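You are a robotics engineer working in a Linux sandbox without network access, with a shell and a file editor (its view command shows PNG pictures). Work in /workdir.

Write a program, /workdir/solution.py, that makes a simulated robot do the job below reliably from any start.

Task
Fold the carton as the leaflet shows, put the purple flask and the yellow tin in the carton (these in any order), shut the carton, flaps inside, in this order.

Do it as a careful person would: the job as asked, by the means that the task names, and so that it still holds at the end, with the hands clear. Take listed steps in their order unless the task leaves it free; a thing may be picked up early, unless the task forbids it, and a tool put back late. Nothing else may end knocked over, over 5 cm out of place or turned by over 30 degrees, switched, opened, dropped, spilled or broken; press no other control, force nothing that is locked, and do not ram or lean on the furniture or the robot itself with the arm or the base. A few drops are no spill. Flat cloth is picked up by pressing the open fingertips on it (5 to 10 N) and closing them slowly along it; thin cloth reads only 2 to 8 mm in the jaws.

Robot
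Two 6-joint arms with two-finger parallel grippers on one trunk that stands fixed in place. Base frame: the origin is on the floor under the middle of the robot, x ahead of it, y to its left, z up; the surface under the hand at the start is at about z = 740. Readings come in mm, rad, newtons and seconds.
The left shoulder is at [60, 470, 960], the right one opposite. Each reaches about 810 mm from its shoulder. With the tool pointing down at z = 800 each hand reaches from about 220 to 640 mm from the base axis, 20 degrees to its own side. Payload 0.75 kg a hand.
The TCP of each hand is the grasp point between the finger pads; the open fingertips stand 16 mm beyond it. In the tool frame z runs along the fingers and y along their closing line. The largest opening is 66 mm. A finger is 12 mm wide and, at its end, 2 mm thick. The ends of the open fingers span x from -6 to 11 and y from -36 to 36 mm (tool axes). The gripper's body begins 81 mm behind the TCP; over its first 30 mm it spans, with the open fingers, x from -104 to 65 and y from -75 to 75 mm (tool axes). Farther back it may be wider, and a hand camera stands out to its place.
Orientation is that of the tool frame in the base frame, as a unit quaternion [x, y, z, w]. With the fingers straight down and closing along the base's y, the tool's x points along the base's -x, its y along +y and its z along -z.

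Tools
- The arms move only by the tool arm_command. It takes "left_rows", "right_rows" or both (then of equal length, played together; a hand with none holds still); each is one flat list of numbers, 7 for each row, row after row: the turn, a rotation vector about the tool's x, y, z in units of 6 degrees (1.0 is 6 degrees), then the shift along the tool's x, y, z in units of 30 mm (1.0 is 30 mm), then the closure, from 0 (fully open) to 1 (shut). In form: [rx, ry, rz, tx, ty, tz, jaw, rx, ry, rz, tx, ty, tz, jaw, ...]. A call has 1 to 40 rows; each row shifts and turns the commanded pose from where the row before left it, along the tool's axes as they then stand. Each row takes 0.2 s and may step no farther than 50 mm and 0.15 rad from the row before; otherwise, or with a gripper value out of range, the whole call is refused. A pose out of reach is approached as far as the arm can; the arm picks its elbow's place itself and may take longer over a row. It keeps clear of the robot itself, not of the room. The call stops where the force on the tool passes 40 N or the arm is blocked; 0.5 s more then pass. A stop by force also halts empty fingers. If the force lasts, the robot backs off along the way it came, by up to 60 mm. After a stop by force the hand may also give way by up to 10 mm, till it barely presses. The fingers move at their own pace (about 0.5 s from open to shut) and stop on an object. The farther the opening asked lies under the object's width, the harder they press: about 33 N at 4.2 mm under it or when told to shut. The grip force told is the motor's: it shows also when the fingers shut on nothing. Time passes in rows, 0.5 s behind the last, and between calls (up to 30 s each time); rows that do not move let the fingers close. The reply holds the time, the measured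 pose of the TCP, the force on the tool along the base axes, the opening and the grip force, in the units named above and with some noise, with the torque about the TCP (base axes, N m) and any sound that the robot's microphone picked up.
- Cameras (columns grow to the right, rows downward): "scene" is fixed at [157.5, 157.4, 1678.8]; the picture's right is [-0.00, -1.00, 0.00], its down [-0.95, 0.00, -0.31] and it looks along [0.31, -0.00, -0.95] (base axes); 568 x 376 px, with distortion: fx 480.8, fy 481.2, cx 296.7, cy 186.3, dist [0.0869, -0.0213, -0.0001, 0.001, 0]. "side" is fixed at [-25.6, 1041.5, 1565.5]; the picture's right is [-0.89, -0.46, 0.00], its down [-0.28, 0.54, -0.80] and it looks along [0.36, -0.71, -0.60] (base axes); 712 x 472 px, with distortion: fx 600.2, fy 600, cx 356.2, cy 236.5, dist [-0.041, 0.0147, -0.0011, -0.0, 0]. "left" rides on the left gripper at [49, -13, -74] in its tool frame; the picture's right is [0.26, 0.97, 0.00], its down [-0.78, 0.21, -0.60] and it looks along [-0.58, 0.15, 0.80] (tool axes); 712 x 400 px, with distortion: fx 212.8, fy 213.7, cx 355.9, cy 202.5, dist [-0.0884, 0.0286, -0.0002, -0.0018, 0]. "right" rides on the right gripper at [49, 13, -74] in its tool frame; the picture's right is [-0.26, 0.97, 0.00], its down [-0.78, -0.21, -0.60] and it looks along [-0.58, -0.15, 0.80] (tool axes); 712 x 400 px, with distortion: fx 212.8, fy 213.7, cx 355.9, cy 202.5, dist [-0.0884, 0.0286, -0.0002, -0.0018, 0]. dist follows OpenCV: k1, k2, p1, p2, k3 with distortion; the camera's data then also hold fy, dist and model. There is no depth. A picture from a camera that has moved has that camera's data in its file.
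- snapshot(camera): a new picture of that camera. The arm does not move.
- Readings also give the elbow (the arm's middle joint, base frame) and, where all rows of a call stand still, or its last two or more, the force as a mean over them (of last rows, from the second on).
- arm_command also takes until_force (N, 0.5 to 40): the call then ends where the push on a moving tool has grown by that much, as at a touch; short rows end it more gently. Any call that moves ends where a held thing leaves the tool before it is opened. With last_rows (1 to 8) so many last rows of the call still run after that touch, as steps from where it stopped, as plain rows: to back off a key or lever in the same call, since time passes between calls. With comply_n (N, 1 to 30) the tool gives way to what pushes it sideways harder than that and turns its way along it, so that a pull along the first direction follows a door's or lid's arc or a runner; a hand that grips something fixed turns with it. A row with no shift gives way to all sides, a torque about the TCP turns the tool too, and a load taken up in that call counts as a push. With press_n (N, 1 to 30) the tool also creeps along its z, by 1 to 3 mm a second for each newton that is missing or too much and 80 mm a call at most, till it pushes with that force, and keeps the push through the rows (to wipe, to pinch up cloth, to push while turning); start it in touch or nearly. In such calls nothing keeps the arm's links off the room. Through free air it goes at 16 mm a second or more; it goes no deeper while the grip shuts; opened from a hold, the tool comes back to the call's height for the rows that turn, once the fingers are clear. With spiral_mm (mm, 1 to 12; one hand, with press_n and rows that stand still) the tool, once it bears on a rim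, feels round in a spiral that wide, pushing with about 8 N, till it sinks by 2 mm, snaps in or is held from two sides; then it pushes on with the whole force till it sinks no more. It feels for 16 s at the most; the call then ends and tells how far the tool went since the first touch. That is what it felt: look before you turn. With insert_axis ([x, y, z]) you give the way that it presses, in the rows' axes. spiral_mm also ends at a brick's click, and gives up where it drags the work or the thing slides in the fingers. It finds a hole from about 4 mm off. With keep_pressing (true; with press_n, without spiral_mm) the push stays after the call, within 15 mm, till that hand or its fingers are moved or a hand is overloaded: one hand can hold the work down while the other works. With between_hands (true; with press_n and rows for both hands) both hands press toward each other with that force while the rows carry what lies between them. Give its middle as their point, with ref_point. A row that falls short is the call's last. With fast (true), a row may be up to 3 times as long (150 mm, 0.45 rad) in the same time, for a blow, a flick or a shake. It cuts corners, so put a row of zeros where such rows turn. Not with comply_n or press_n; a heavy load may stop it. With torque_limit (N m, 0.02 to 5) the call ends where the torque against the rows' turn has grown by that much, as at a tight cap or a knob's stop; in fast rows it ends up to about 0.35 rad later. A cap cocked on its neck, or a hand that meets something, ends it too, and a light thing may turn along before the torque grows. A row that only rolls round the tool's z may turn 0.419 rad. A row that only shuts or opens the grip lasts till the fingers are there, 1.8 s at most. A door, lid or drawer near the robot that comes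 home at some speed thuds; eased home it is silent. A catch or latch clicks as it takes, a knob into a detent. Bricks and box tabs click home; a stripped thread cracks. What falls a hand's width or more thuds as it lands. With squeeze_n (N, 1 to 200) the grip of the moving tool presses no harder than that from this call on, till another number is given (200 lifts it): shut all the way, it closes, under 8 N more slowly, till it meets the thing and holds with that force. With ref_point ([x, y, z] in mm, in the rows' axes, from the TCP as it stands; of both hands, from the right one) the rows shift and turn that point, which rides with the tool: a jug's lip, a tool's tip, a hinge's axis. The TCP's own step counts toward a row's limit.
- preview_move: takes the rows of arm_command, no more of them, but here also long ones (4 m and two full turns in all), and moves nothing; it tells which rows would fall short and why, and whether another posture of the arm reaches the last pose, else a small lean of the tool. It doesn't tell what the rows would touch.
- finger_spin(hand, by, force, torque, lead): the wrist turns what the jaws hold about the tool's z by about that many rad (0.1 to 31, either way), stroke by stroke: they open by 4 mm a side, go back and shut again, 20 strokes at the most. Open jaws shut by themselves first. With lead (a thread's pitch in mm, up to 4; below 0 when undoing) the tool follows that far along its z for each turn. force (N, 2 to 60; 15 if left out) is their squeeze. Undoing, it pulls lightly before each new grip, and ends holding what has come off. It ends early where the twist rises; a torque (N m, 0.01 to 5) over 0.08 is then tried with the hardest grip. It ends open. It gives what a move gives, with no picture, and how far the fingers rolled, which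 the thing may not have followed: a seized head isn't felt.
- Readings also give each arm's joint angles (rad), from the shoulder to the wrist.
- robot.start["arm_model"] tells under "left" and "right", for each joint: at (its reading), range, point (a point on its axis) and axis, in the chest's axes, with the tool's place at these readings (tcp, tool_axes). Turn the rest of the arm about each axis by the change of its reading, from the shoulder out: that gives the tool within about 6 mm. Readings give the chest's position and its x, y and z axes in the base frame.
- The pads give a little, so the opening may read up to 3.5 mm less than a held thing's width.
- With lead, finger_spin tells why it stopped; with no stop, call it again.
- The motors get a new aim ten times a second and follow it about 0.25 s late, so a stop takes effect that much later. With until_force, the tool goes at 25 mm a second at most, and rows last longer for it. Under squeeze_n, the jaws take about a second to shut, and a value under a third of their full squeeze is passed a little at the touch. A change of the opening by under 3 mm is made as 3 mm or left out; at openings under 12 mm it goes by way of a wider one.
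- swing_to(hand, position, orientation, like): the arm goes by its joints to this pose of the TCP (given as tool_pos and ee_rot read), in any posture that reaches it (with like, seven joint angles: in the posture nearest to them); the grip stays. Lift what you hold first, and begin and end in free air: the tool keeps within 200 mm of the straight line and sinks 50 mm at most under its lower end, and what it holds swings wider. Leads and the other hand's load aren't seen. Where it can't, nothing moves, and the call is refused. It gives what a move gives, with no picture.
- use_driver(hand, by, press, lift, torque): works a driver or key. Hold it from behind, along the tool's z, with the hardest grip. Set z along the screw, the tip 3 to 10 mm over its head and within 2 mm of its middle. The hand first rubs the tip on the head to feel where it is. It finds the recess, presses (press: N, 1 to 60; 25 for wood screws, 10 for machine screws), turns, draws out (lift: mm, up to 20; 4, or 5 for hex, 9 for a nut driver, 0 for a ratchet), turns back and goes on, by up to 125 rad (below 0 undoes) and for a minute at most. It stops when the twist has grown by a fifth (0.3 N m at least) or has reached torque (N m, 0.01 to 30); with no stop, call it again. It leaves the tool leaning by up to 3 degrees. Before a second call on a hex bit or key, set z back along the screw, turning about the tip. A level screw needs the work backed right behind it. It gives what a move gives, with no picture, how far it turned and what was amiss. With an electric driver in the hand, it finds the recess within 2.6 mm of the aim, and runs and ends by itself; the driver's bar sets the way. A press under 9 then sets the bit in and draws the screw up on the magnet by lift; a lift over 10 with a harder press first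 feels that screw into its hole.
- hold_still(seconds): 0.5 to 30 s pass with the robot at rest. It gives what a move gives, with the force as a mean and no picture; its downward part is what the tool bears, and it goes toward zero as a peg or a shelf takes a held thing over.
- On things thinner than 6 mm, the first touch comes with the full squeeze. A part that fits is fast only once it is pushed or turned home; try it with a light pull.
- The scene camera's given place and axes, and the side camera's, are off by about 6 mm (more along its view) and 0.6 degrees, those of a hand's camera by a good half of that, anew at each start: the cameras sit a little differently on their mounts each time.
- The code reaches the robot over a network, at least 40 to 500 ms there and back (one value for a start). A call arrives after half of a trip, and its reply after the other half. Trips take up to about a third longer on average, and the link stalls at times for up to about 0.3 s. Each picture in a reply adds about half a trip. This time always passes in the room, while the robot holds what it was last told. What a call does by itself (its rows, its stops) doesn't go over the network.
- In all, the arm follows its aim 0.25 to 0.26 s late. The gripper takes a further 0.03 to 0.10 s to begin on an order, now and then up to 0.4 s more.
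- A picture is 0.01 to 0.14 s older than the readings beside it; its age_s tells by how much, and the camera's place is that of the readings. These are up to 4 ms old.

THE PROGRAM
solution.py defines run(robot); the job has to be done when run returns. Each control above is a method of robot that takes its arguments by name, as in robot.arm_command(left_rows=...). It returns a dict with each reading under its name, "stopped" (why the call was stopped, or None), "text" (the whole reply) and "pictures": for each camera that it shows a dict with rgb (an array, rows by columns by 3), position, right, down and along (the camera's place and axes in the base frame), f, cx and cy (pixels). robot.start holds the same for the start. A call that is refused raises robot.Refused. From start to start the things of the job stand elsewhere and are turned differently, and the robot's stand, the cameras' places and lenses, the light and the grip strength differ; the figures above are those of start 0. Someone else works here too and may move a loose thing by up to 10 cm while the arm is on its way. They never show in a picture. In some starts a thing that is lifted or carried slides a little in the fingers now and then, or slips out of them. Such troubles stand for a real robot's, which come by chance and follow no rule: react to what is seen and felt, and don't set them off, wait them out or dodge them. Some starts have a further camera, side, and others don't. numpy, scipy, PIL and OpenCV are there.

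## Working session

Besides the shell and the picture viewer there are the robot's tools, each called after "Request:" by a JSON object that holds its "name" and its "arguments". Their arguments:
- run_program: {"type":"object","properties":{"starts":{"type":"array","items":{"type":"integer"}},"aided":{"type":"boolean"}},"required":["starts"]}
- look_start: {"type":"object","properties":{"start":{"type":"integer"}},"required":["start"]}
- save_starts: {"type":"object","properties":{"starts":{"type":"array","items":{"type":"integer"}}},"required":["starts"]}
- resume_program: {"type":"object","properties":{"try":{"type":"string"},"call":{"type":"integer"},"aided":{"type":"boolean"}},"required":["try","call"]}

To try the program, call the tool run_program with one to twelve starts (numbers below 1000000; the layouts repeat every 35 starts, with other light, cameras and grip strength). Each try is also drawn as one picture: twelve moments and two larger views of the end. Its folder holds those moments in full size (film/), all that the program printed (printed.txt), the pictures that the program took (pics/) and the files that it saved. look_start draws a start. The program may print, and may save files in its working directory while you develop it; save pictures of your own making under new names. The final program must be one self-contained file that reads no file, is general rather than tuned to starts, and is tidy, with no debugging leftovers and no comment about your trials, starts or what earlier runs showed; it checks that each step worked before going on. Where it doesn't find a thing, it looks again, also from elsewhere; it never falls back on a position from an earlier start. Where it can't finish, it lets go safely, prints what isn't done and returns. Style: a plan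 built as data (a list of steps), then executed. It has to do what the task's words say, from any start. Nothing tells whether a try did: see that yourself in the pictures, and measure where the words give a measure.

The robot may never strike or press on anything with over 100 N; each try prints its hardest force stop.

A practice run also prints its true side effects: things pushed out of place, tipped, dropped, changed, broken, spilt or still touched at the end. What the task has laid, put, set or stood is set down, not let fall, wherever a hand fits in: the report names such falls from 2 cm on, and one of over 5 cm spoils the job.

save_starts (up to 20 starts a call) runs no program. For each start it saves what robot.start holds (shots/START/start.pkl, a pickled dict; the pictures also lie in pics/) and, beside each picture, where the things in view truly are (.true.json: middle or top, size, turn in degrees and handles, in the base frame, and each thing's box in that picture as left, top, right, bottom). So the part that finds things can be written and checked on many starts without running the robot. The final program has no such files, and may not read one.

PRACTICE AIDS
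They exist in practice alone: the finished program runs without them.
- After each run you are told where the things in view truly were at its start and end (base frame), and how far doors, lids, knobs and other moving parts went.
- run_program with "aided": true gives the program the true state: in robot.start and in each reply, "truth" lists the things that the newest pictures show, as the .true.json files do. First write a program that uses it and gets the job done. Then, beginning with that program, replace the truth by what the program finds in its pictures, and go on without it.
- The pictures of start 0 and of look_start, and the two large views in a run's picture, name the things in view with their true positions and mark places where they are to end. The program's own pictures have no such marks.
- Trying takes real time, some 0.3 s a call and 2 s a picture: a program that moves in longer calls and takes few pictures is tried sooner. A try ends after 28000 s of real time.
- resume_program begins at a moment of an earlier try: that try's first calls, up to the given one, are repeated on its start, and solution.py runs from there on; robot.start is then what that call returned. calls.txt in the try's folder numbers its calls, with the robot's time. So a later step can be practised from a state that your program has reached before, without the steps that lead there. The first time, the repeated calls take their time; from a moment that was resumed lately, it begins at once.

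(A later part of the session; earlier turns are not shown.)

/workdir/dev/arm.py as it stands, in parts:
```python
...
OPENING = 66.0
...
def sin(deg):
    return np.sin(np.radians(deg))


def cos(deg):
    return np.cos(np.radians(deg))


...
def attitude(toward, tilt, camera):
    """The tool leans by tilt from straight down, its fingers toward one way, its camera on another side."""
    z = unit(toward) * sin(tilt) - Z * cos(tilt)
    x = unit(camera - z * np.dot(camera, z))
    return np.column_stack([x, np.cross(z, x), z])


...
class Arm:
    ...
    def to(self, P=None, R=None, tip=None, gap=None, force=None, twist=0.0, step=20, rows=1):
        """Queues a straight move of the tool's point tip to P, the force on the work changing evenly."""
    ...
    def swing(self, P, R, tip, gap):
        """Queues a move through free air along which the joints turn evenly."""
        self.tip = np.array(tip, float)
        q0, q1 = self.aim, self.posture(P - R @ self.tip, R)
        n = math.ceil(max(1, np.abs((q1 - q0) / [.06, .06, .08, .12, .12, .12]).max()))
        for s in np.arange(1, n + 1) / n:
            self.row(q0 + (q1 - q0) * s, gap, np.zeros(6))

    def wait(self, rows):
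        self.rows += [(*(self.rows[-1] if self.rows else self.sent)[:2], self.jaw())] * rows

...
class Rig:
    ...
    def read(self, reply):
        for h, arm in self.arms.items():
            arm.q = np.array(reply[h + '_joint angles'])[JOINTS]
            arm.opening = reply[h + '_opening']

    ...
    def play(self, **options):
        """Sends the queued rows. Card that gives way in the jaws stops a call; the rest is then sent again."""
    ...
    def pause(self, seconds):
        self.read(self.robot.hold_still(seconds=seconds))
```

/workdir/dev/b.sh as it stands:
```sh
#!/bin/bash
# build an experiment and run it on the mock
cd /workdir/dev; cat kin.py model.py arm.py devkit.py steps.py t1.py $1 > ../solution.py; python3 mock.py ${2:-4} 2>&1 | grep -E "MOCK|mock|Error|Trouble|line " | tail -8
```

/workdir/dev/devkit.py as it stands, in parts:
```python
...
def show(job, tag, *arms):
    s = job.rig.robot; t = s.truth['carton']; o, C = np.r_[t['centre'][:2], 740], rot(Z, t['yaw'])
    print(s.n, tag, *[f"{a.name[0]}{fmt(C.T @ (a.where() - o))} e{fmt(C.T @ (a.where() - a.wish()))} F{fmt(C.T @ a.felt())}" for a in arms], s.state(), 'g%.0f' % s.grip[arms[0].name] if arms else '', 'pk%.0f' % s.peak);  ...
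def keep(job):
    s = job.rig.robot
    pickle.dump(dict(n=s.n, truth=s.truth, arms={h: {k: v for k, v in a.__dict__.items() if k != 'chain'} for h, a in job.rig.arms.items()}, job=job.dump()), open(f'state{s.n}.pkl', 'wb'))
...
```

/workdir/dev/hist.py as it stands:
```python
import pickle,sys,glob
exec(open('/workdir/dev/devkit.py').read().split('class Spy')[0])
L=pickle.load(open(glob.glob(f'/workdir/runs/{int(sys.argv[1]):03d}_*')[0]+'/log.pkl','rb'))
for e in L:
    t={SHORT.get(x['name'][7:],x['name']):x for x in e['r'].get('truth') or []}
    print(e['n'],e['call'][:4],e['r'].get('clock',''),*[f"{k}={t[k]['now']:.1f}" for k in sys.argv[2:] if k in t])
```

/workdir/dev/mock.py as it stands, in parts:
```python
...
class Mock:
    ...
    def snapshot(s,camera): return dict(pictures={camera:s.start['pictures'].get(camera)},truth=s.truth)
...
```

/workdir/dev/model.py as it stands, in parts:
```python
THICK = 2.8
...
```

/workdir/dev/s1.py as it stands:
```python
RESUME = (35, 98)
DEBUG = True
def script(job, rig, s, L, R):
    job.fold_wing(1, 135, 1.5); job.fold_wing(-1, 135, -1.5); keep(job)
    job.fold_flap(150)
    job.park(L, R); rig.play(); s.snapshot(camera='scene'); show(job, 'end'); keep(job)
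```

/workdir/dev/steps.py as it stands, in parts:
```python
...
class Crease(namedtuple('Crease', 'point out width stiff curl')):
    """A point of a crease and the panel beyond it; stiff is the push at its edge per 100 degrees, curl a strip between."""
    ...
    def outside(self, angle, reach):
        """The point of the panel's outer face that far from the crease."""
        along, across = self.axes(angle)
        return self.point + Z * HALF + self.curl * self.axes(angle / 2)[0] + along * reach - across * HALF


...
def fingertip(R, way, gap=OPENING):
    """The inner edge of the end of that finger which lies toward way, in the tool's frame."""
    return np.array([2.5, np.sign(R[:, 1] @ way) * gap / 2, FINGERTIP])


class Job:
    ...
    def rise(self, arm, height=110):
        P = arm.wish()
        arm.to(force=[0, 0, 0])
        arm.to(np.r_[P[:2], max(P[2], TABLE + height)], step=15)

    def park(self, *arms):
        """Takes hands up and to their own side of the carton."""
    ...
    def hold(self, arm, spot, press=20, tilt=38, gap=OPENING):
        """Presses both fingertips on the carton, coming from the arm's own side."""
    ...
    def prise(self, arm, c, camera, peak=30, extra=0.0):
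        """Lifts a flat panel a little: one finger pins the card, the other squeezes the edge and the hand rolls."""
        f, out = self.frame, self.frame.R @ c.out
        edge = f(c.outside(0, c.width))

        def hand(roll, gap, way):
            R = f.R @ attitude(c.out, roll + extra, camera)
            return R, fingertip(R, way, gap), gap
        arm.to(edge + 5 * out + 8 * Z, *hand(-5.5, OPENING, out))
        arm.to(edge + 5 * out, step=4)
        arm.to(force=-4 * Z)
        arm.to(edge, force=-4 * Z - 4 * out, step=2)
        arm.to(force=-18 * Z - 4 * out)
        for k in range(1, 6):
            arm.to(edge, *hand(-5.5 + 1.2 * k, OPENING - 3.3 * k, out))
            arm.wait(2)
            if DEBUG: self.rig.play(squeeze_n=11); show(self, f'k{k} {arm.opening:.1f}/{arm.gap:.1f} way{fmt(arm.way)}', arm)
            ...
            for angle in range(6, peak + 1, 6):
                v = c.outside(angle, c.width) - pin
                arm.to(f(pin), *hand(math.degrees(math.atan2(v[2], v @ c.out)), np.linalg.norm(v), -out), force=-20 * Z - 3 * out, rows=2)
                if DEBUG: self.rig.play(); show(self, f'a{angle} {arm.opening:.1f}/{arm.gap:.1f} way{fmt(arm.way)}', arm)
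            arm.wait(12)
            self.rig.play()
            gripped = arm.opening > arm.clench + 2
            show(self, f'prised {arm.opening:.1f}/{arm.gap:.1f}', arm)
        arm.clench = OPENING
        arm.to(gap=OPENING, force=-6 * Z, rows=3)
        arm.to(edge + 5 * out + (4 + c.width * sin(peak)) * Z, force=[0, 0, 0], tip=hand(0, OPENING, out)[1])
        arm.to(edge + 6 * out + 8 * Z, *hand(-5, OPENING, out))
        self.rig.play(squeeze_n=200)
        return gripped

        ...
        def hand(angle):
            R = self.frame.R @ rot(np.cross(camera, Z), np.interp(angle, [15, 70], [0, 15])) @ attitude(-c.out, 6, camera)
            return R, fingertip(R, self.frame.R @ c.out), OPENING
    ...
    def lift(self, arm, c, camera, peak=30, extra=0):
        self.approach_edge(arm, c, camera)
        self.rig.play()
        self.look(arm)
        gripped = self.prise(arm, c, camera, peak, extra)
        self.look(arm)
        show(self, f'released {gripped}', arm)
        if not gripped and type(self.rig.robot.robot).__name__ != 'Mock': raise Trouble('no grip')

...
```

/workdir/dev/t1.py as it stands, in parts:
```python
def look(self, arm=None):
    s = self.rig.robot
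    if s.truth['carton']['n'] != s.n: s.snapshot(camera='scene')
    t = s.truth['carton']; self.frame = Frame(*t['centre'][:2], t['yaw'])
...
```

Request:
{"name": "resume_program", "arguments": {"try": "035_start4", "call": 98, "aided": true}}

```text
start 4: the program crashed; ended at 378 s after 15 calls; force stops 0; side effects: kit box lid is still touched; picture: runs/038_start4/film.png
truly, at the start (base frame, mm): carton middle [344.0, -38.0, 741.0], turned 6.0 degrees; purple flask middle [524.0, 21.0, 753.0], turned 123.0 degrees; carton inside top [344.0, -36.0, 743.0], turned 6.0 degrees; yellow tin middle [525.0, -186.0, 753.0], turned -146.0 degrees; carton lid middle [324.0, 142.0, 741.0], turned to 0.0 degrees (shut 90.0, open 0.0); carton back wall middle [334.0, 55.0, 741.0], turned to -0.0 degrees (shut 90.0, open 0.0); carton right lid wing middle [414.0, 155.0, 741.0], turned to 0.0 degrees (shut 90.0, open 0.0); carton left lid wing middle [233.0, 135.0, 741.0], turned to 0.0 degrees (shut 90.0, open 0.0); carton right back ear middle [434.0, 65.0, 741.0], turned to 0.0 degrees (shut 90.0, open 0.0); carton lid flap middle [314.0, 225.0, 741.0], turned to 0.0 degrees (shut 90.0, open 0.0); carton inner wall middle [360.0, -175.0, 741.0], turned to 0.0 degrees (shut 90.0, open 0.0); carton left back ear middle [234.0, 43.0, 741.0], turned to 0.0 degrees (shut 90.0, open 0.0); carton wall top middle [357.0, -153.0, 741.0], turned to 0.0 degrees (shut 90.0, open 0.0); carton front wall middle [355.0, -130.0, 741.0], turned to -0.0 degrees (shut 90.0, open 0.0); carton left front ear middle [255.0, -143.0, 741.0], turned to 0.0 degrees (shut 90.0, open 0.0); battery cell middle [350.0, -372.0, 752.0], turned -90.0 degrees
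truly, at the end (base frame, mm): carton middle [362.0, -54.0, 742.0], turned 4.0 degrees; purple flask middle [524.0, 21.0, 753.0], turned 123.0 degrees; carton inside top [362.0, -52.0, 743.0], turned 4.0 degrees; yellow tin middle [525.0, -186.0, 753.0], turned -146.0 degrees; carton right lid wing middle [441.0, 135.0, 743.0], turned to 5.4 degrees (shut 90.0, open 0.0); carton lid middle [350.0, 127.0, 741.0], turned to 0.2 degrees (shut 90.0, open 0.0); carton back wall middle [356.0, 39.0, 741.0], turned to -0.2 degrees (shut 90.0, open 0.0); carton right back ear middle [417.0, 23.0, 761.0], turned to 84.3 degrees (shut 90.0, open 0.0); carton left back ear middle [298.0, 15.0, 760.0], turned to 84.7 degrees (shut 90.0, open 0.0); carton left lid wing middle [259.0, 124.0, 742.0], turned to 0.2 degrees (shut 90.0, open 0.0); carton lid flap middle [345.0, 211.0, 742.0], turned to 0.2 degrees (shut 90.0, open 0.0); carton right side middle [444.0, -49.0, 761.0], turned to 88.5 degrees (shut 90.0, open 0.0); carton left side middle [281.0, -59.0, 761.0], turned to 92.0 degrees (shut 90.0, open 0.0); carton inner wall middle [366.0, -121.0, 761.0], turned to 94.2 degrees (shut 90.0, open 0.0); carton wall top middle [366.0, -125.0, 780.0], turned to 84.6 degrees (shut 90.0, open 0.0); carton front wall middle [366.0, -128.0, 761.0], turned to 89.2 degrees (shut 90.0, open 0.0)
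truly, parts that move: carton lid turns from 90 (shut) to 0 (open) degrees: 0 at the start, 0 to 0.2 on the way, 0.2 at the end; carton back wall turns from 90 (shut) to 0 (open) degrees: -0 at the start, -0.2 to -0 on the way, -0.2 at the end; carton right lid wing turns from 90 (shut) to 0 (open) degrees: 0 at the start, 0 to 20.5 on the way, 5.4 at the end; carton left lid wing turns from 90 (shut) to 0 (open) degrees: 0 at the start, 0 to 0.2 on the way, 0.2 at the end; carton right back ear turns from 90 (shut) to 0 (open) degrees: 0 at the start, 0 to 84.3 on the way, 84.3 at the end; carton lid flap turns from 90 (shut) to 0 (open) degrees: 0 at the start, 0 to 0.2 on the way, 0.2 at the end; carton inner wall turns from 90 (shut) to 0 (open) degrees: 0 at the start, 0 to 94.3 on the way, 94.2 at the end; carton left back ear turns from 90 (shut) to 0 (open) degrees: 0 at the start, 0 to 84.7 on the way, 84.7 at the end
2 -0.3) e(-0.2 1.2 -0.3) F(-4.1 0.0 -16.8) C362,-53,742 y3 t0  g6 pk27
102 k2 61.9/59.4 way(1.0 -1.0 1.0 -1.0 -1.0 1.0) l(108.4 194.3 0.7) e(-1.5 1.2 0.7) F(-2.4 -0.6 -18.2) C362,-53,741 y4 t0  g10 pk25
103 k3 61.9/56.1 way(1.0 -1.0 1.0 -1.0 -1.0 1.0) l(108.4 194.0 1.1) e(-1.5 0.9 1.1) F(0.1 -2.0 -20.9) C362,-53,742 y4 t0 wing+=3 g10 pk23
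104 k4 61.8/52.8 way(1.0 -1.0 1.0 -1.0 -1.0 1.0) l(108.5 193.8 2.7) e(-1.4 0.7 2.7) F(2.3 -3.3 -23.8) C362,-53,742 y4 t0 wing+=5 g10 pk23
105 k5 61.8/49.5 way(1.0 -1.0 1.0 -1.0 -1.0 1.0) l(108.2 194.0 3.3) e(-1.7 0.9 3.3) F(5.7 -5.6 -27.8) C362,-53,742 y4 t0 wing+=7 g10 pk23
106 scan 61.8/49.5 l(108.6 193.9 3.8) e(-1.3 0.8 3.8) F(4.7 -5.0 -27.1) C362,-53,742 y4 t0  g9 pk23
107 a6 61.6/61.8 way(1.0 -1.0 1.0 1.0 -0.0 1.0) l(47.0 195.4 3.0) e(-1.0 1.2 0.2) F(-2.8 0.1 -18.9) C362,-53,742 y4 t0 wing+=9 g9 pk22
108 a12 61.4/61.5 way(1.0 -1.0 1.0 -1.0 -1.0 1.0) l(47.0 196.7 2.9) e(-1.1 1.6 0.1) F(-2.1 -0.7 -20.2) C362,-54,742 y4 t0 wing+=14 g8 pk22
109 a18 60.6/61.1 way(1.0 -1.0 1.0 -1.0 -1.0 1.0) l(46.7 196.7 2.9) e(-1.5 1.5 0.1) F(-2.8 0.4 -18.0) C362,-54,742 y4 t0 wing+=20 g9 pk23
110 a24 44.1/60.5 way(1.0 -1.0 1.0 -1.0 -1.0 1.0) l(46.9 196.6 2.4) e(-1.2 1.4 -0.4) F(1.9 -0.8 -19.6) C362,-54,742 y4 t0 wing+=5 g0 pk21
111 a30 44.1/59.8 way(1.0 -1.0 1.0 -1.0 -1.0 1.0) l(46.2 196.2 2.8) e(-2.0 1.0 0.0) F(4.4 -2.2 -23.0) C362,-54,742 y4 t0  g0 pk21
112 prised 43.9/59.8 l(46.7 196.4 2.7) e(-1.4 1.2 -0.1) F(3.6 -1.9 -22.2) C362,-54,742 y4 t0  g0 pk21
113 released False l(117.0 193.8 8.9) e(1.1 -0.2 0.9) F(-1.0 0.4 0.2) C362,-54,742 y4 t0  g0 pk23
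Traceback (most recent call last):
  File "solution.py", line 642, in run
    script(job, rig, s, job.left, job.right)
    ~~~~~~^^^^^^^^^^^^^^^^^^^^^^^^^^^^^^^^^^
  File "solution.py", line 648, in script
    job.fold_wing(1, 135, 1.5); job.fold_wing(-1, 135, -1.5); keep(job)
    ~~~~~~~~~~~~~^^^^^^^^^^^^^
  File "solution.py", line 611, in fold_wing
    self.lift(arm, c, -Y, 30, extra)
    ~~~~~~~~~^^^^^^^^^^^^^^^^^^^^^^^
  File "solution.py", line 511, in lift
    if not gripped and type(self.rig.robot.robot).__name__ != 'Mock': raise Trouble('no grip')
                                                                      ^^^^^^^^^^^^^^^^^^^^^^^^
<run_path>.Trouble: no grip
```

```bash
cd /workdir; python3 - <<'E'
s=open('dev/steps.py').read()
a=s.index("        arm.to(edge + 5 * out + 8 * Z, *hand(-5.5"); b=s.index("        arm.clench = OPENING\n        arm.to(gap=OPENING, force=-6")
s=s[:a]+'''        arm.to(edge + 5 * out + 8 * Z, *hand(-5, OPENING, out))
        arm.to(edge + 5 * out, step=4)
        arm.to(force=-4 * Z)
        arm.to(edge, force=-4 * Z - 4 * out, step=2)
        arm.to(force=-18 * Z - 4 * out)
        for k in range(1, 7):
            arm.to(edge, *hand(-5 + .8 * k, OPENING - 3.2 * k, out))
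            arm.wait(2)
            self.rig.play(squeeze_n=11)
            if DEBUG: show(self, f'k{k} {arm.opening:.1f}/{arm.gap:.1f}', arm)
            if arm.opening > arm.gap + 1.2:
                break
        gripped = arm.opening > arm.gap + 1.2
        show(self, f'scan k{k} {arm.opening:.1f}/{arm.gap:.1f}', arm)
        if gripped:
            pin = c.outside(0, c.width - arm.opening) + Z * THICK
            arm.clench, extra = arm.opening - 10, extra - 5 + .8 * k + 2.2
            for angle in range(0, peak + 1, 6):
                v = c.outside(angle, c.width) - pin
                roll = math.degrees(math.atan2(v[2], v @ c.out)) + .4 * (angle == 0)
                arm.to(f(pin), *hand(roll, np.linalg.norm(v), -out), force=-20 * Z - 8 * out, rows=2)
            arm.wait(10)
            self.rig.play()
            gripped = arm.opening > arm.clench + 1.5
            show(self, f'prised {arm.opening:.1f}/{arm.gap:.1f}', arm)
'''+s[b:]
s=s.replace("""        gripped = self.prise(arm, c, camera, peak, extra)
        self.look(arm)
        show(self, f'released {gripped}', arm)
""","""        for _ in range(3):
            gripped = self.prise(arm, c, camera, peak, extra)
            self.look(arm)
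            show(self, f'released {gripped}', arm)
            if gripped: break
""")
open('dev/steps.py','w').write(s)
E
dev/b.sh s1.py
```

```text
mock time 187.4000000000002
```

Request:
{"name": "resume_program", "arguments": {"try": "035_start4", "call": 98, "aided": true}}

```text
start 4: the program ran to its end; ended at 461 s after 34 calls; force stops 0; side effects: none; picture: runs/039_start4/film.png
truly, at the start (base frame, mm): carton middle [344.0, -38.0, 741.0], turned 6.0 degrees; purple flask middle [524.0, 21.0, 753.0], turned 123.0 degrees; carton inside top [344.0, -36.0, 743.0], turned 6.0 degrees; yellow tin middle [525.0, -186.0, 753.0], turned -146.0 degrees; carton lid middle [324.0, 142.0, 741.0], turned to 0.0 degrees (shut 90.0, open 0.0); carton back wall middle [334.0, 55.0, 741.0], turned to -0.0 degrees (shut 90.0, open 0.0); carton right lid wing middle [414.0, 155.0, 741.0], turned to 0.0 degrees (shut 90.0, open 0.0); carton left lid wing middle [233.0, 135.0, 741.0], turned to 0.0 degrees (shut 90.0, open 0.0); carton right back ear middle [434.0, 65.0, 741.0], turned to 0.0 degrees (shut 90.0, open 0.0); carton lid flap middle [314.0, 225.0, 741.0], turned to 0.0 degrees (shut 90.0, open 0.0); carton inner wall middle [360.0, -175.0, 741.0], turned to 0.0 degrees (shut 90.0, open 0.0); carton left back ear middle [234.0, 43.0, 741.0], turned to 0.0 degrees (shut 90.0, open 0.0); carton wall top middle [357.0, -153.0, 741.0], turned to 0.0 degrees (shut 90.0, open 0.0); carton front wall middle [355.0, -130.0, 741.0], turned to -0.0 degrees (shut 90.0, open 0.0); carton left front ear middle [255.0, -143.0, 741.0], turned to 0.0 degrees (shut 90.0, open 0.0); battery cell middle [350.0, -372.0, 752.0], turned -90.0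 degrees
truly, at the end (base frame, mm): carton middle [365.0, -53.0, 742.0], turned 5.0 degrees; purple flask middle [524.0, 21.0, 753.0], turned 123.0 degrees; carton inside top [365.0, -51.0, 743.0], turned 5.0 degrees; yellow tin middle [525.0, -186.0, 753.0], turned -146.0 degrees; carton lid flap middle [345.0, 196.0, 756.0], turned to 89.8 degrees (shut 90.0, open 0.0); carton lid middle [350.0, 128.0, 742.0], turned to 0.0 degrees (shut 90.0, open 0.0); carton left lid wing middle [272.0, 124.0, 756.0], turned to 82.3 degrees (shut 90.0, open 0.0); carton right lid wing middle [429.0, 136.0, 755.0], turned to 80.9 degrees (shut 90.0, open 0.0); battery cell middle [350.0, -372.0, 752.0], turned -90.0 degrees; carton wall top middle [370.0, -124.0, 780.0], turned to 84.7 degrees (shut 90.0, open 0.0); carton front wall middle [371.0, -127.0, 761.0], turned to 89.2 degrees (shut 90.0, open 0.0); carton left front ear middle [313.0, -128.0, 760.0], turned to 89.5 degrees (shut 90.0, open 0.0); carton back wall middle [357.0, 40.0, 742.0], turned to -0.1 degrees (shut 90.0, open 0.0); carton inner wall middle [370.0, -120.0, 761.0], turned to 94.2 degrees (shut 90.0, open 0.0); carton left back ear middle [300.0, 15.0, 760.0], turned to 84.6 degrees (shut 90.0, open 0.0); carton right back ear middle [419.0, 24.0, 761.0], turned to 84.2 degrees (shut 90.0, open 0.0)
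truly, parts that move: carton lid turns from 90 (shut) to 0 (open) degrees: 0 at the start, 0 to 0.2 on the way, 0 at the end; carton back wall turns from 90 (shut) to 0 (open) degrees: -0 at the start, -0.2 to -0 on the way, -0.1 at the end; carton right lid wing turns from 90 (shut) to 0 (open) degrees: 0 at the start, 0 to 139.5 on the way, 80.9 at the end; carton left lid wing turns from 90 (shut) to 0 (open) degrees: 0 at the start, 0 to 141.6 on the way, 82.3 at the end; carton right back ear turns from 90 (shut) to 0 (open) degrees: 0 at the start, 0 to 84.3 on the way, 84.2 at the end; carton lid flap turns from 90 (shut) to 0 (open) degrees: 0 at the start, 0 to 154.1 on the way, 89.8 at the end; carton inner wall turns from 90 (shut) to 0 (open) degrees: 0 at the start, 0 to 94.3 on the way, 94.2 at the end; carton left back ear turns from 90 (shut) to 0 (open) degrees: 0 at the start, 0 to 84.7 on the way, 84.6 at the end
0.7 -1.8 -2.0) C363,-52,742 y5 t0 wing+=81 g0 pk21
108 k1 63.6/62.8 l(-106.4 196.6 -0.3) e(0.1 1.6 -0.3) F(3.6 -1.6 -19.3) C363,-53,742 y5 t0  g1 pk23
109 k2 59.9/59.6 l(-106.4 196.4 -0.5) e(0.1 1.4 -0.5) F(3.7 -0.6 -17.7) C363,-53,742 y5 t0  g1 pk22
110 k3 56.2/56.4 l(-105.9 196.5 -0.2) e(0.6 1.5 -0.2) F(3.3 -0.3 -17.1) C363,-53,742 y5 t0  g2 pk22
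111 k4 53.8/53.2 l(-105.8 196.2 0.4) e(0.7 1.2 0.4) F(3.0 -0.8 -18.3) C363,-53,742 y5 t0  g1 pk22
112 k5 50.4/50.0 l(-105.8 195.9 0.3) e(0.7 0.9 0.3) F(3.2 -0.2 -17.6) C363,-53,741 y5 t0  g2 pk23
113 k6 50.2/46.8 l(-106.0 196.6 0.3) e(0.5 1.6 0.3) F(2.1 -0.9 -17.8) C363,-53,742 y5 t0 wing-=2 g11 pk22
113 scan k6 50.2/46.8 l(-106.0 196.6 0.3) e(0.5 1.6 0.3) F(2.1 -0.9 -17.8) C363,-53,742 y5 t0  g11 pk0
114 prised 48.1/48.5 l(-54.9 196.0 3.0) e(1.4 1.0 0.2) F(6.9 -0.5 -19.7) C363,-53,742 y5 t0 wing-=31 g10 pk26
115 released True l(-112.2 195.5 9.1) e(1.2 0.5 1.1) F(-0.8 0.1 -0.1) C364,-53,742 y5 t0 wing-=11 g0 pk24
116 peak l(-60.6 194.1 17.6) e(2.7 -0.9 0.6) F(2.9 0.2 -4.8) r(1.5 141.3 2.9) e(-3.6 -0.6 0.1) F(0.4 4.5 -22.6) C364,-53,742 y5 t0 wing-=139 g1 pk23
117 held l(-59.5 193.7 16.9) e(3.8 -1.3 -0.2) F(1.9 1.1 -3.1) C364,-53,742 y5 t0 wing-=142 g1 pk23
118 done l(-90.8 194.7 70.6) e(0.0 -0.3 0.6) F(0.7 -0.3 -1.7) C364,-53,742 y5 t0 wing-=82 g0 pk26
120 k1 63.1/62.8 l(1.1 279.1 0.0) e(1.1 -0.8 -0.0) F(-0.7 -2.7 -16.3) C364,-53,742 y5 t0  g0 pk21
121 k2 59.5/59.6 l(0.6 279.8 -0.2) e(0.6 -0.2 -0.2) F(-0.6 -3.5 -16.6) C364,-53,742 y5 t0  g1 pk22
122 k3 56.8/56.4 l(0.5 280.1 -0.5) e(0.5 0.1 -0.5) F(-0.3 -3.2 -16.1) C364,-53,742 y5 t0  g1 pk23
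123 k4 53.4/53.2 l(0.7 277.0 -0.4) e(0.7 -3.0 -0.4) F(-1.5 -0.1 -12.4) C364,-53,742 y5 t0  g1 pk20
124 k5 53.0/50.0 l(0.2 276.5 0.6) e(0.2 -3.5 0.6) F(0.2 -0.1 -16.1) C364,-53,742 y5 t0 flap=2 g9 pk20
124 scan k5 53.0/50.0 l(0.2 276.5 0.6) e(0.2 -3.5 0.6) F(0.2 -0.1 -16.1) C364,-53,742 y5 t0  g9 pk0
125 prised 49.0/51.2 l(0.6 225.1 2.7) e(0.6 -1.9 -0.1) F(-1.1 -5.5 -17.5) C364,-53,742 y5 t0 flap=31 g9 pk28
126 released True l(1.8 286.3 8.7) e(1.8 0.3 0.6) F(0.3 -2.0 -4.6) C364,-53,742 y5 t0 flap=12 g0 pk25
128 peak l(0.9 231.2 13.4) e(0.9 -1.4 0.3) F(-1.9 -0.2 -4.7) r(2.8 141.8 3.4) e(-2.2 -0.1 0.6) F(2.4 6.4 -20.6) C364,-53,742 y5 t0 flap=150 g0 pk16
129 held l(1.3 229.9 12.8) e(1.3 -2.6 -0.3) F(-3.2 3.1 -1.5) C364,-53,742 y5 t0 flap=154 g0 pk16
130 done l(0.9 259.9 69.6) e(0.9 -0.3 -0.4) F(0.1 -0.6 -0.3) C364,-53,742 y5 t0 flap=90 g0 pk19
132 end C365,-53,742 y5 t0   pk11
```

```bash
cd /workdir; cat > dev/s1.py <<'E'
RESUME = (39, 132)
def script(job, rig, s, L, R):
    f = job.frame
    def hand(tilt, gap=OPENING):
        Rm = f.R @ attitude(-Y, tilt, -X)
        return Rm, fingertip(Rm, f.R[:, 1], gap), gap
    def ang(tag):
        rig.play(); show(job, tag, L); print('    ', *[f"{k}={s.truth[k]['now']:.0f}" for k in ('back', 'lid', 'flap', 'wing+', 'wing-', 'side+', 'side-', 'bear+', 'bear-') if s.truth[k]['n'] == s.n])
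    job.hold(R, (0, -10), gap=40); rig.play(); job.look(); f = job.frame
    L.swing(f(0, 300, 50), *hand(42)); L.to(f(0, 266, 10)); L.to(f(0, 258, 1), step=4); L.to(f(0, 243, 1), force=f.R @ [0, -2, 0], step=4)
    ang('under')
    back = Crease(np.array([0, 74, 0]), Y, 176, 1, 0)
    for a in range(4, 93, 4):
        depth = np.interp(a, [20, 46], [16, 0])
        L.to(f(back.outside(a, np.interp(a, [20, 46], [176, 158])) + depth * np.array([0, -sin(44), -cos(44)])), force=[0, 0, 0], step=12)
        if a in (20, 48, 72, 92): ang(f'back {a}')
    rig.pause(4)
    for a in range(88, 39, -8): L.to(f(back.outside(a, 158)), step=15)
    ang('released')
    job.rise(R, 70); R.to(f(0, -70, 75)); job.hold(R, (0, -70, ), tilt=45, gap=60) if 0 else None
    R.to(f(0, -70, 60), f.R @ attitude(Y, 45, -Y), gap=60); R.to(f(0, -70, 41), step=4); R.to(force=-15 * Z); ang('holder'); keep(job)
    for a in range(48, 89, 8): L.to(f(back.outside(a, 158)), step=15)
    lid = Crease(np.array([0, 74, 38]), Y, 138, 1, 0)
    for a in range(90, 146, 5):
        L.to(f(lid.outside(a, 120)), step=12)
        if a in (90, 120, 145): ang(f'lid {a - 90}')
    R.to(force=[0, 0, 0]); R.to(f(0, -110, 70)); R.to(f(0, -180, 110)); ang('alone'); keep(job)
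    for a in range(150, 181, 5):
        L.to(f(lid.outside(a, 120)), step=6, force=-Z * np.interp(a, [150, 180], [1, 4]))
        if a >= 160: ang(f'lid {a - 90}')
    L.to(force=-10 * Z); L.wait(10); ang('pressed'); s.snapshot(camera='scene'); rig.pause(5); ang('5s'); keep(job)
    job.rise(L, 150); ang('off'); job.park(L, R); rig.play(); rig.pause(5); s.snapshot(camera='scene'); ang('end'); keep(job)
E
dev/b.sh s1.py
```

```text
mock time 71.20000000000002
```

Request:
{"name": "resume_program", "arguments": {"try": "039_start4", "call": 132, "aided": true}}

```text
start 4: the program ran to its end; ended at 533 s after 26 calls; force stops 0; side effects: none; picture: runs/040_start4/film.png
truly, at the start (base frame, mm): carton middle [344.0, -38.0, 741.0], turned 6.0 degrees; purple flask middle [524.0, 21.0, 753.0], turned 123.0 degrees; carton inside top [344.0, -36.0, 743.0], turned 6.0 degrees; yellow tin middle [525.0, -186.0, 753.0], turned -146.0 degrees; carton lid middle [324.0, 142.0, 741.0], turned to 0.0 degrees (shut 90.0, open 0.0); carton back wall middle [334.0, 55.0, 741.0], turned to -0.0 degrees (shut 90.0, open 0.0); carton right lid wing middle [414.0, 155.0, 741.0], turned to 0.0 degrees (shut 90.0, open 0.0); carton left lid wing middle [233.0, 135.0, 741.0], turned to 0.0 degrees (shut 90.0, open 0.0); carton right back ear middle [434.0, 65.0, 741.0], turned to 0.0 degrees (shut 90.0, open 0.0); carton lid flap middle [314.0, 225.0, 741.0], turned to 0.0 degrees (shut 90.0, open 0.0); carton inner wall middle [360.0, -175.0, 741.0], turned to 0.0 degrees (shut 90.0, open 0.0); carton left back ear middle [234.0, 43.0, 741.0], turned to 0.0 degrees (shut 90.0, open 0.0); carton wall top middle [357.0, -153.0, 741.0], turned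 to 0.0 degrees (shut 90.0, open 0.0); carton front wall middle [355.0, -130.0, 741.0], turned to -0.0 degrees (shut 90.0, open 0.0); carton left front ear middle [255.0, -143.0, 741.0], turned to 0.0 degrees (shut 90.0, open 0.0); battery cell middle [350.0, -372.0, 752.0], turned -90.0 degrees
truly, at the end (base frame, mm): carton middle [365.0, -61.0, 742.0], turned 4.0 degrees; purple flask middle [524.0, 21.0, 753.0], turned 123.0 degrees; carton inside top [365.0, -59.0, 743.0], turned 4.0 degrees; yellow tin middle [525.0, -186.0, 753.0], turned -146.0 degrees; carton lid flap middle [348.0, 178.0, 797.0], turned to 89.8 degrees (shut 90.0, open 0.0); carton lid middle [352.0, 117.0, 762.0], turned to 17.8 degrees (shut 90.0, open 0.0); carton left lid wing middle [274.0, 110.0, 776.0], turned to 82.3 degrees (shut 90.0, open 0.0); carton right lid wing middle [431.0, 121.0, 776.0], turned to 80.8 degrees (shut 90.0, open 0.0); carton wall top middle [370.0, -132.0, 779.0], turned to 91.9 degrees (shut 90.0, open 0.0); battery cell middle [350.0, -372.0, 752.0], turned -90.0 degrees; carton front wall middle [370.0, -135.0, 761.0], turned to 89.2 degrees (shut 90.0, open 0.0); carton left front ear middle [312.0, -135.0, 760.0], turned to 89.5 degrees (shut 90.0, open 0.0); carton inner wall middle [369.0, -128.0, 761.0], turned to 87.1 degrees (shut 90.0, open 0.0); carton back wall middle [358.0, 32.0, 742.0], turned to -0.7 degrees (shut 90.0, open 0.0); carton right front ear middle [428.0, -127.0, 761.0], turned to 89.5 degrees (shut 90.0, open 0.0); carton left back ear middle [301.0, 8.0, 760.0], turned to 84.6 degrees (shut 90.0, open 0.0)
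truly, parts that move: carton lid turns from 90 (shut) to 0 (open) degrees: 0 at the start, 0 to 51.8 on the way, 17.8 at the end; carton back wall turns from 90 (shut) to 0 (open) degrees: -0 at the start, -0.7 to 5.7 on the way, -0.7 at the end; carton right lid wing turns from 90 (shut) to 0 (open) degrees: 0 at the start, 0 to 139.5 on the way, 80.8 at the end; carton left lid wing turns from 90 (shut) to 0 (open) degrees: 0 at the start, 0 to 141.6 on the way, 82.3 at the end; carton right back ear turns from 90 (shut) to 0 (open) degrees: 0 at the start, 0 to 84.3 on the way, 84.2 at the end; carton lid flap turns from 90 (shut) to 0 (open) degrees: 0 at the start, 0 to 154.1 on the way, 89.8 at the end; carton inner wall turns from 90 (shut) to 0 (open) degrees: 0 at the start, 0 to 94.3 on the way, 87.1 at the end; carton left back ear turns from 90 (shut) to 0 (open) degrees: 0 at the start, 0 to 84.7 on the way, 84.6 at the end
1 126.1 153.1) e(0.9 -1.0 1.8) F(0.5 -1.0 -2.0) C365,-56,741 y4 t0 lid=18 g0 pk24
     back=0 lid=18 flap=90 side+=88 side-=92 bear+=84 bear-=85
139 back 92 l(-0.0 72.0 160.3) e(1.0 -0.8 0.9) F(1.0 -2.4 -2.2) C365,-56,741 y4 t0  g0 pk23
     back=0 lid=18 wing+=81 side+=88 side-=92 bear+=84 bear-=85
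141 released l(-2.0 196.9 103.4) e(1.2 -2.0 1.5) F(-0.3 0.5 -0.1) C365,-56,741 y4 t0  g0 pk24
     back=0 lid=18 flap=90 side+=88 side-=92 bear+=84 bear-=85
142 holder l(-2.4 200.7 101.7) e(0.6 -1.2 -0.2) F(-0.7 1.2 1.8) C365,-59,743 y4 t2 top=87 inner=92 g0 pk16
     lid=18 flap=90 wing+=81 wing-=82 side+=89 side-=92 bear+=84
143 lid 0 l(-1.2 80.0 161.5) e(-0.3 -1.4 2.1) F(1.7 -3.2 -2.8) C365,-59,743 y4 t1 top=91 inner=88 g0 pk16
     back=-1 lid=18 wing+=81 side+=89 side-=92 bear+=84 bear-=85
144 lid 30 l(0.3 20.6 147.3) e(0.1 -0.6 3.3) F(1.6 -3.8 -3.3) C365,-59,743 y4 t1  g0 pk17
     back=-1 lid=18 wing+=81 side+=89 side-=92 bear+=84 bear-=85
145 lid 55 l(3.4 -17.3 113.4) e(2.5 -0.8 4.0) F(0.8 -3.3 -3.6) C365,-60,743 y4 t1  g0 pk17
     back=-1 lid=18 wing+=81 side+=89 side-=92 bear+=84 bear-=85
146 alone l(2.6 -17.1 113.2) e(1.7 -1.6 3.8) F(0.7 -2.2 -3.1) C365,-61,742 y4 t0  g0 pk12
     back=-1 side+=89 side-=92 bear+=84 bear-=85
147 lid 70 l(2.9 -31.5 80.6) e(1.7 -1.2 -1.2) F(-0.9 1.7 -1.2) C365,-61,742 y4 t0  g0 pk19
     back=-1 side+=89 side-=92 bear+=84 bear-=85
148 lid 75 l(1.5 -33.5 69.8) e(0.2 0.1 -2.0) F(-0.3 0.6 -1.5) C365,-61,742 y4 t0  g0 pk16
     back=-1 side+=89 side-=92 bear+=84 bear-=85
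149 lid 80 l(1.9 -35.4 58.2) e(0.6 0.6 -3.4) F(-0.2 -0.1 -1.9) C365,-61,742 y4 t0  g0 pk19
     back=-1 side+=89 side-=92 bear+=84 bear-=85
150 lid 85 l(0.5 -36.7 46.9) e(-0.8 0.7 -4.3) F(0.6 -1.0 -2.7) C365,-61,742 y4 t0  g0 pk18
     back=-1 side+=89 side-=92 bear+=84 bear-=85
151 lid 90 l(0.7 -36.8 34.7) e(-0.6 1.2 -6.1) F(-0.2 0.8 -1.5) C365,-61,742 y4 t0  g0 pk18
     back=-1 side+=89 side-=92 bear+=84 bear-=85
152 pressed l(-4.1 -29.5 19.2) e(-5.4 8.5 -21.6) F(-0.3 1.6 0.4) C365,-61,742 y4 t0  g0 pk7
     back=-1 side+=89 side-=92 bear+=84 bear-=85
154 5s l(-4.5 -28.4 17.1) e(-5.8 9.6 -23.7) F(-0.4 1.6 1.5) C365,-61,742 y4 t0  g0 pk6
     back=-1 side+=89 side-=92 bear+=84 bear-=85
155 off l(2.1 -38.9 152.5) e(0.8 -0.9 2.4) F(-0.2 -0.0 -0.9) C365,-61,742 y4 t0  g0 pk7
     side+=89 side-=92 bear+=84 bear-=85
158 end l(-2.9 220.2 148.8) e(1.9 1.3 -1.2) F(-1.4 -0.2 1.2) C365,-61,742 y4 t0  g0 pk14
     back=-1 lid=18 flap=90 wing+=81 wing-=82 bear-=85
```

```bash
cd /workdir; head -8 runs/040_start4/printed.txt; python3 dev/hist.py 40 back lid flap | head -8
```

```text
135 under l(-2.6 247.6 0.8) e(1.5 3.6 -0.2) F(2.3 -9.7 -6.0) C365,-54,741 y4 t0  g1 pk22
     lid=0 flap=90 wing+=81 wing-=82 side+=88 side-=92 bear+=84
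136 back 20 l(-0.1 240.2 43.0) e(3.7 9.5 -5.7) F(-0.2 -10.0 0.0) C365,-55,741 y4 t0 lid=13 g1 pk25
     lid=13 flap=90 wing+=81 wing-=82 side+=88 side-=92 bear+=84
137 back 48 l(0.5 183.9 120.7) e(3.5 0.2 2.8) F(0.5 -3.7 -5.3) C365,-56,741 y4 t0 back=6 lid=52 g1 pk24
     back=6 lid=52 flap=90 side+=88 side-=92 bear+=84 bear-=85
138 back 72 l(-1.1 126.1 153.1) e(0.9 -1.0 1.8) F(0.5 -1.0 -2.0) C365,-56,741 y4 t0 lid=18 g0 pk24
     back=0 lid=18 flap=90 side+=88 side-=92 bear+=84 bear-=85
133 snap  back=-0.1 lid=0.0 flap=89.8
134 arm_ 466.7 back=0.1 lid=0.1 flap=89.8
135 arm_ 471.8 lid=0.0 flap=89.8
136 arm_ 474.3 lid=13.4 flap=89.8
137 arm_ 477.1 back=5.7 lid=51.8 flap=89.8
138 arm_ 479.0 back=0.1 lid=18.2 flap=89.9
139 arm_ 480.9 back=0.1 lid=18.2
140 hold 485.5 back=0.1 lid=18.2
```

```bash
cd /workdir; cat > dev/s1.py <<'E'
RESUME = (39, 132)
def script(job, rig, s, L, R):
    f = job.frame
    def hand(tilt, gap=OPENING, way=1):
        Rm = f.R @ attitude(-Y, tilt, -X)
        return Rm, fingertip(Rm, way * f.R[:, 1], gap), gap
    def ang(tag):
        rig.play(); show(job, tag, L); print('    ', *[f"{k}={s.truth[k]['now']:.0f}" for k in ('back', 'lid', 'flap', 'wing+', 'wing-') if s.truth[k]['n'] == s.n])
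    job.hold(R, (0, -10), gap=40); rig.play(); job.look(); f = job.frame
    L.swing(f(0, 300, 50), *hand(42)); L.to(f(0, 266, 10)); L.to(f(0, 258, 1), step=4); L.to(f(0, 245, 1), force=f.R @ [0, -2, 0], step=4)
    lid = Crease(np.array([0, 112, 0]), Y, 138, 1, 0)
    for a in range(4, 81, 4):
        depth = np.interp(a, [20, 46], [16, 0])
        L.to(f(lid.outside(a, np.interp(a, [20, 46], [138, 118])) + depth * np.array([0, -sin(44), -cos(44)])), force=[0, 0, 0], step=12)
        if a in (20, 80): ang(f'lid {a}')
    L.to(f(lid.outside(80, 100)), *hand(48, 0)); ang('shut')
    L.to(f(lid.outside(78, 10))); L.to(f(0, 116, 1.5), step=3); ang('foot')
    back = Crease(np.array([0, 74, 0]), Y, 38, 1, 0)
    L.to(f(0, 114, 1.5), force=f.R @ [0, -6, 0]); ang('push')
    for a in range(6, 93, 6):
        L.to(f(back.outside(a, np.interp(a, [12, 54], [40, 27]))), force=f.R @ [0, -6, np.interp(a, [0, 15, 90], [0, 3, 0])], step=4)
        if a in (18, 36, 60, 90): ang(f'back {a}')
    rig.pause(5); ang('held'); keep(job)
    for a in range(84, 39, -8): L.to(f(back.outside(a, 27)), force=[0, 0, 0], step=15)
    ang('released'); s.snapshot(camera='scene'); keep(job)
E
dev/b.sh s1.py
```

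```text
mock time 35.00000000000001
```

Request:
{"name": "resume_program", "arguments": {"try": "039_start4", "call": 132, "aided": true}}

```text
start 4: the program crashed; ended at 488 s after 11 calls; force stops 1, the hardest at 40 N; side effects: kit box is still touched; kit box lid is still touched; picture: runs/041_start4/film.png
truly, at the start (base frame, mm): carton middle [344.0, -38.0, 741.0], turned 6.0 degrees; purple flask middle [524.0, 21.0, 753.0], turned 123.0 degrees; carton inside top [344.0, -36.0, 743.0], turned 6.0 degrees; yellow tin middle [525.0, -186.0, 753.0], turned -146.0 degrees; carton lid middle [324.0, 142.0, 741.0], turned to 0.0 degrees (shut 90.0, open 0.0); carton back wall middle [334.0, 55.0, 741.0], turned to -0.0 degrees (shut 90.0, open 0.0); carton right lid wing middle [414.0, 155.0, 741.0], turned to 0.0 degrees (shut 90.0, open 0.0); carton left lid wing middle [233.0, 135.0, 741.0], turned to 0.0 degrees (shut 90.0, open 0.0); carton right back ear middle [434.0, 65.0, 741.0], turned to 0.0 degrees (shut 90.0, open 0.0); carton lid flap middle [314.0, 225.0, 741.0], turned to 0.0 degrees (shut 90.0, open 0.0); carton inner wall middle [360.0, -175.0, 741.0], turned to 0.0 degrees (shut 90.0, open 0.0); carton left back ear middle [234.0, 43.0, 741.0], turned to 0.0 degrees (shut 90.0, open 0.0); carton wall top middle [357.0, -153.0, 741.0], turned to 0.0 degrees (shut 90.0, open 0.0); carton front wall middle [355.0, -130.0, 741.0], turned to -0.0 degrees (shut 90.0, open 0.0); carton left front ear middle [255.0, -143.0, 741.0], turned to 0.0 degrees (shut 90.0, open 0.0); battery cell middle [350.0, -372.0, 752.0], turned -90.0 degrees
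truly, at the end (base frame, mm): carton middle [370.0, -61.0, 741.0], turned 3.0 degrees; purple flask middle [524.0, 21.0, 753.0], turned 123.0 degrees; carton inside top [369.0, -60.0, 743.0], turned 3.0 degrees; yellow tin middle [525.0, -186.0, 753.0], turned -146.0 degrees; carton back wall middle [364.0, 31.0, 747.0], turned to 17.6 degrees (shut 90.0, open 0.0); carton lid middle [364.0, 27.0, 819.0], turned to 90.6 degrees (shut 90.0, open 0.0); carton inner wall middle [374.0, -128.0, 761.0], turned to 94.1 degrees (shut 90.0, open 0.0); carton wall top middle [374.0, -132.0, 780.0], turned to 84.7 degrees (shut 90.0, open 0.0); carton front wall middle [374.0, -136.0, 761.0], turned to 89.2 degrees (shut 90.0, open 0.0); carton right back ear middle [425.0, 15.0, 761.0], turned to 84.6 degrees (shut 90.0, open 0.0); carton right side middle [451.0, -56.0, 761.0], turned to 88.5 degrees (shut 90.0, open 0.0); carton right lid wing middle [444.0, 18.0, 817.0], turned to 80.5 degrees (shut 90.0, open 0.0); carton left side middle [289.0, -66.0, 761.0], turned to 91.5 degrees (shut 90.0, open 0.0); carton left back ear middle [306.0, 8.0, 760.0], turned to 84.8 degrees (shut 90.0, open 0.0); carton left lid wing middle [286.0, 8.0, 817.0], turned to 82.2 degrees (shut 90.0, open 0.0); carton lid flap middle [366.0, -8.0, 879.0], turned to 89.9 degrees (shut 90.0, open 0.0)
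truly, parts that move: carton lid turns from 90 (shut) to 0 (open) degrees: 0 at the start, 0 to 90.6 on the way, 90.6 at the end; carton back wall turns from 90 (shut) to 0 (open) degrees: -0 at the start, -0.1 to 21.6 on the way, 17.6 at the end; carton right lid wing turns from 90 (shut) to 0 (open) degrees: 0 at the start, 0 to 80.9 on the way, 80.5 at the end; carton left lid wing turns from 90 (shut) to 0 (open) degrees: 0 at the start, 0 to 82.3 on the way, 82.2 at the end; carton right back ear turns from 90 (shut) to 0 (open) degrees: 0 at the start, 0 to 85.6 on the way, 84.6 at the end; carton lid flap turns from 90 (shut) to 0 (open) degrees: 0 at the start, 0 to 90.1 on the way, 89.9 at the end; carton inner wall turns from 90 (shut) to 0 (open) degrees: 0 at the start, 0 to 94.2 on the way, 94.1 at the end; carton left back ear turns from 90 (shut) to 0 (open) degrees: 0 at the start, 0 to 85.1 on the way, 84.8 at the end
135 lid 20 l(-1.6 243.4 29.6) e(2.3 11.4 -6.2) F(1.9 -13.7 -3.0) C365,-54,741 y4 t0 back=3 lid=9 g1 pk25
     back=3 lid=9 flap=90 wing+=81 wing-=82
136 lid 80 l(-1.6 134.4 136.1) e(6.8 -5.6 18.7) F(2.3 -6.6 -16.3) C369,-59,741 y3 t0 lid=80 g0 pk28
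     back=-0 lid=80 flap=90 wing+=81 wing-=82
137 shut l(-6.6 136.8 100.2) e(1.6 -0.1 0.5) F(0.0 -1.1 -0.0) C369,-59,741 y3 t0 back=4 lid=72 g24 pk27
     back=4 lid=72 flap=90 wing+=81 wing-=82
138 foot l(-6.2 122.0 4.5) e(1.6 -0.1 3.0) F(1.6 -4.4 -4.9) C369,-59,741 y3 t0  g25 pk27
     back=5 lid=70 flap=90 wing+=81 wing-=82
139 push l(-9.5 113.0 7.1) e(-1.9 -7.1 5.6) F(0.4 -0.3 1.2) C369,-59,741 y3 t0 back=7 g24 pk27
     back=7 lid=73 flap=90 wing+=81 wing-=82
140 back 18 l(-9.8 111.5 14.3) e(-2.3 -5.4 2.4) F(1.1 -2.1 3.5) C369,-59,741 y3 t0 back=13 lid=68 g24 pk26
     back=13 lid=68 flap=90 wing+=81 wing-=82
141 back 36 l(-8.1 108.7 17.0) e(-0.9 1.4 -2.4) F(1.3 -8.1 1.3) C369,-59,741 y3 t0 back=17 lid=81 g24 pk27
     back=17 lid=81 flap=90 wing+=81 wing-=82
142 back 60 l(6.6 102.9 29.0) e(13.4 7.1 4.9) F(0.5 -20.5 -10.3) C369,-60,741 y3 t0 back=22 lid=89 g24 pk29
     back=22 lid=89 flap=90 wing+=81 wing-=82
   ! 143 stops so far: 1, the hardest at 40 N
   ! 143 stopped in row 5 (left hand): the force on the tool passed its limit at 40 N (the readings are from after the stop); the commanded pose is now the measured one
Traceback (most recent call last):
  File "solution.py", line 645, in run
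    script(job, rig, s, job.left, job.right)
    ~~~~~~^^^^^^^^^^^^^^^^^^^^^^^^^^^^^^^^^^
  File "solution.py", line 669, in script
    if a in (18, 36, 60, 90): ang(f'back {a}')
                              ~~~^^^^^^^^^^^^^
  File "solution.py", line 655, in ang
    rig.play(); show(job, tag, L); print('    ', *[f"{k}={s.truth[k]['now']:.0f}" for k in ('back', 'lid', 'flap', 'wing+', 'wing-') if s.truth[k]['n'] == s.n])
    ~~~~~~~~^^
  File "solution.py", line 296, in play
    raise Trouble(f"a move was cut short: {reply['stopped'] or 'out of reach'}")
<run_path>.Trouble: a move was cut short: stopped in row 5 (left hand): the force on the tool passed its limit at 40 N (the readings are from after the stop); the commanded pose is now the measured one
```

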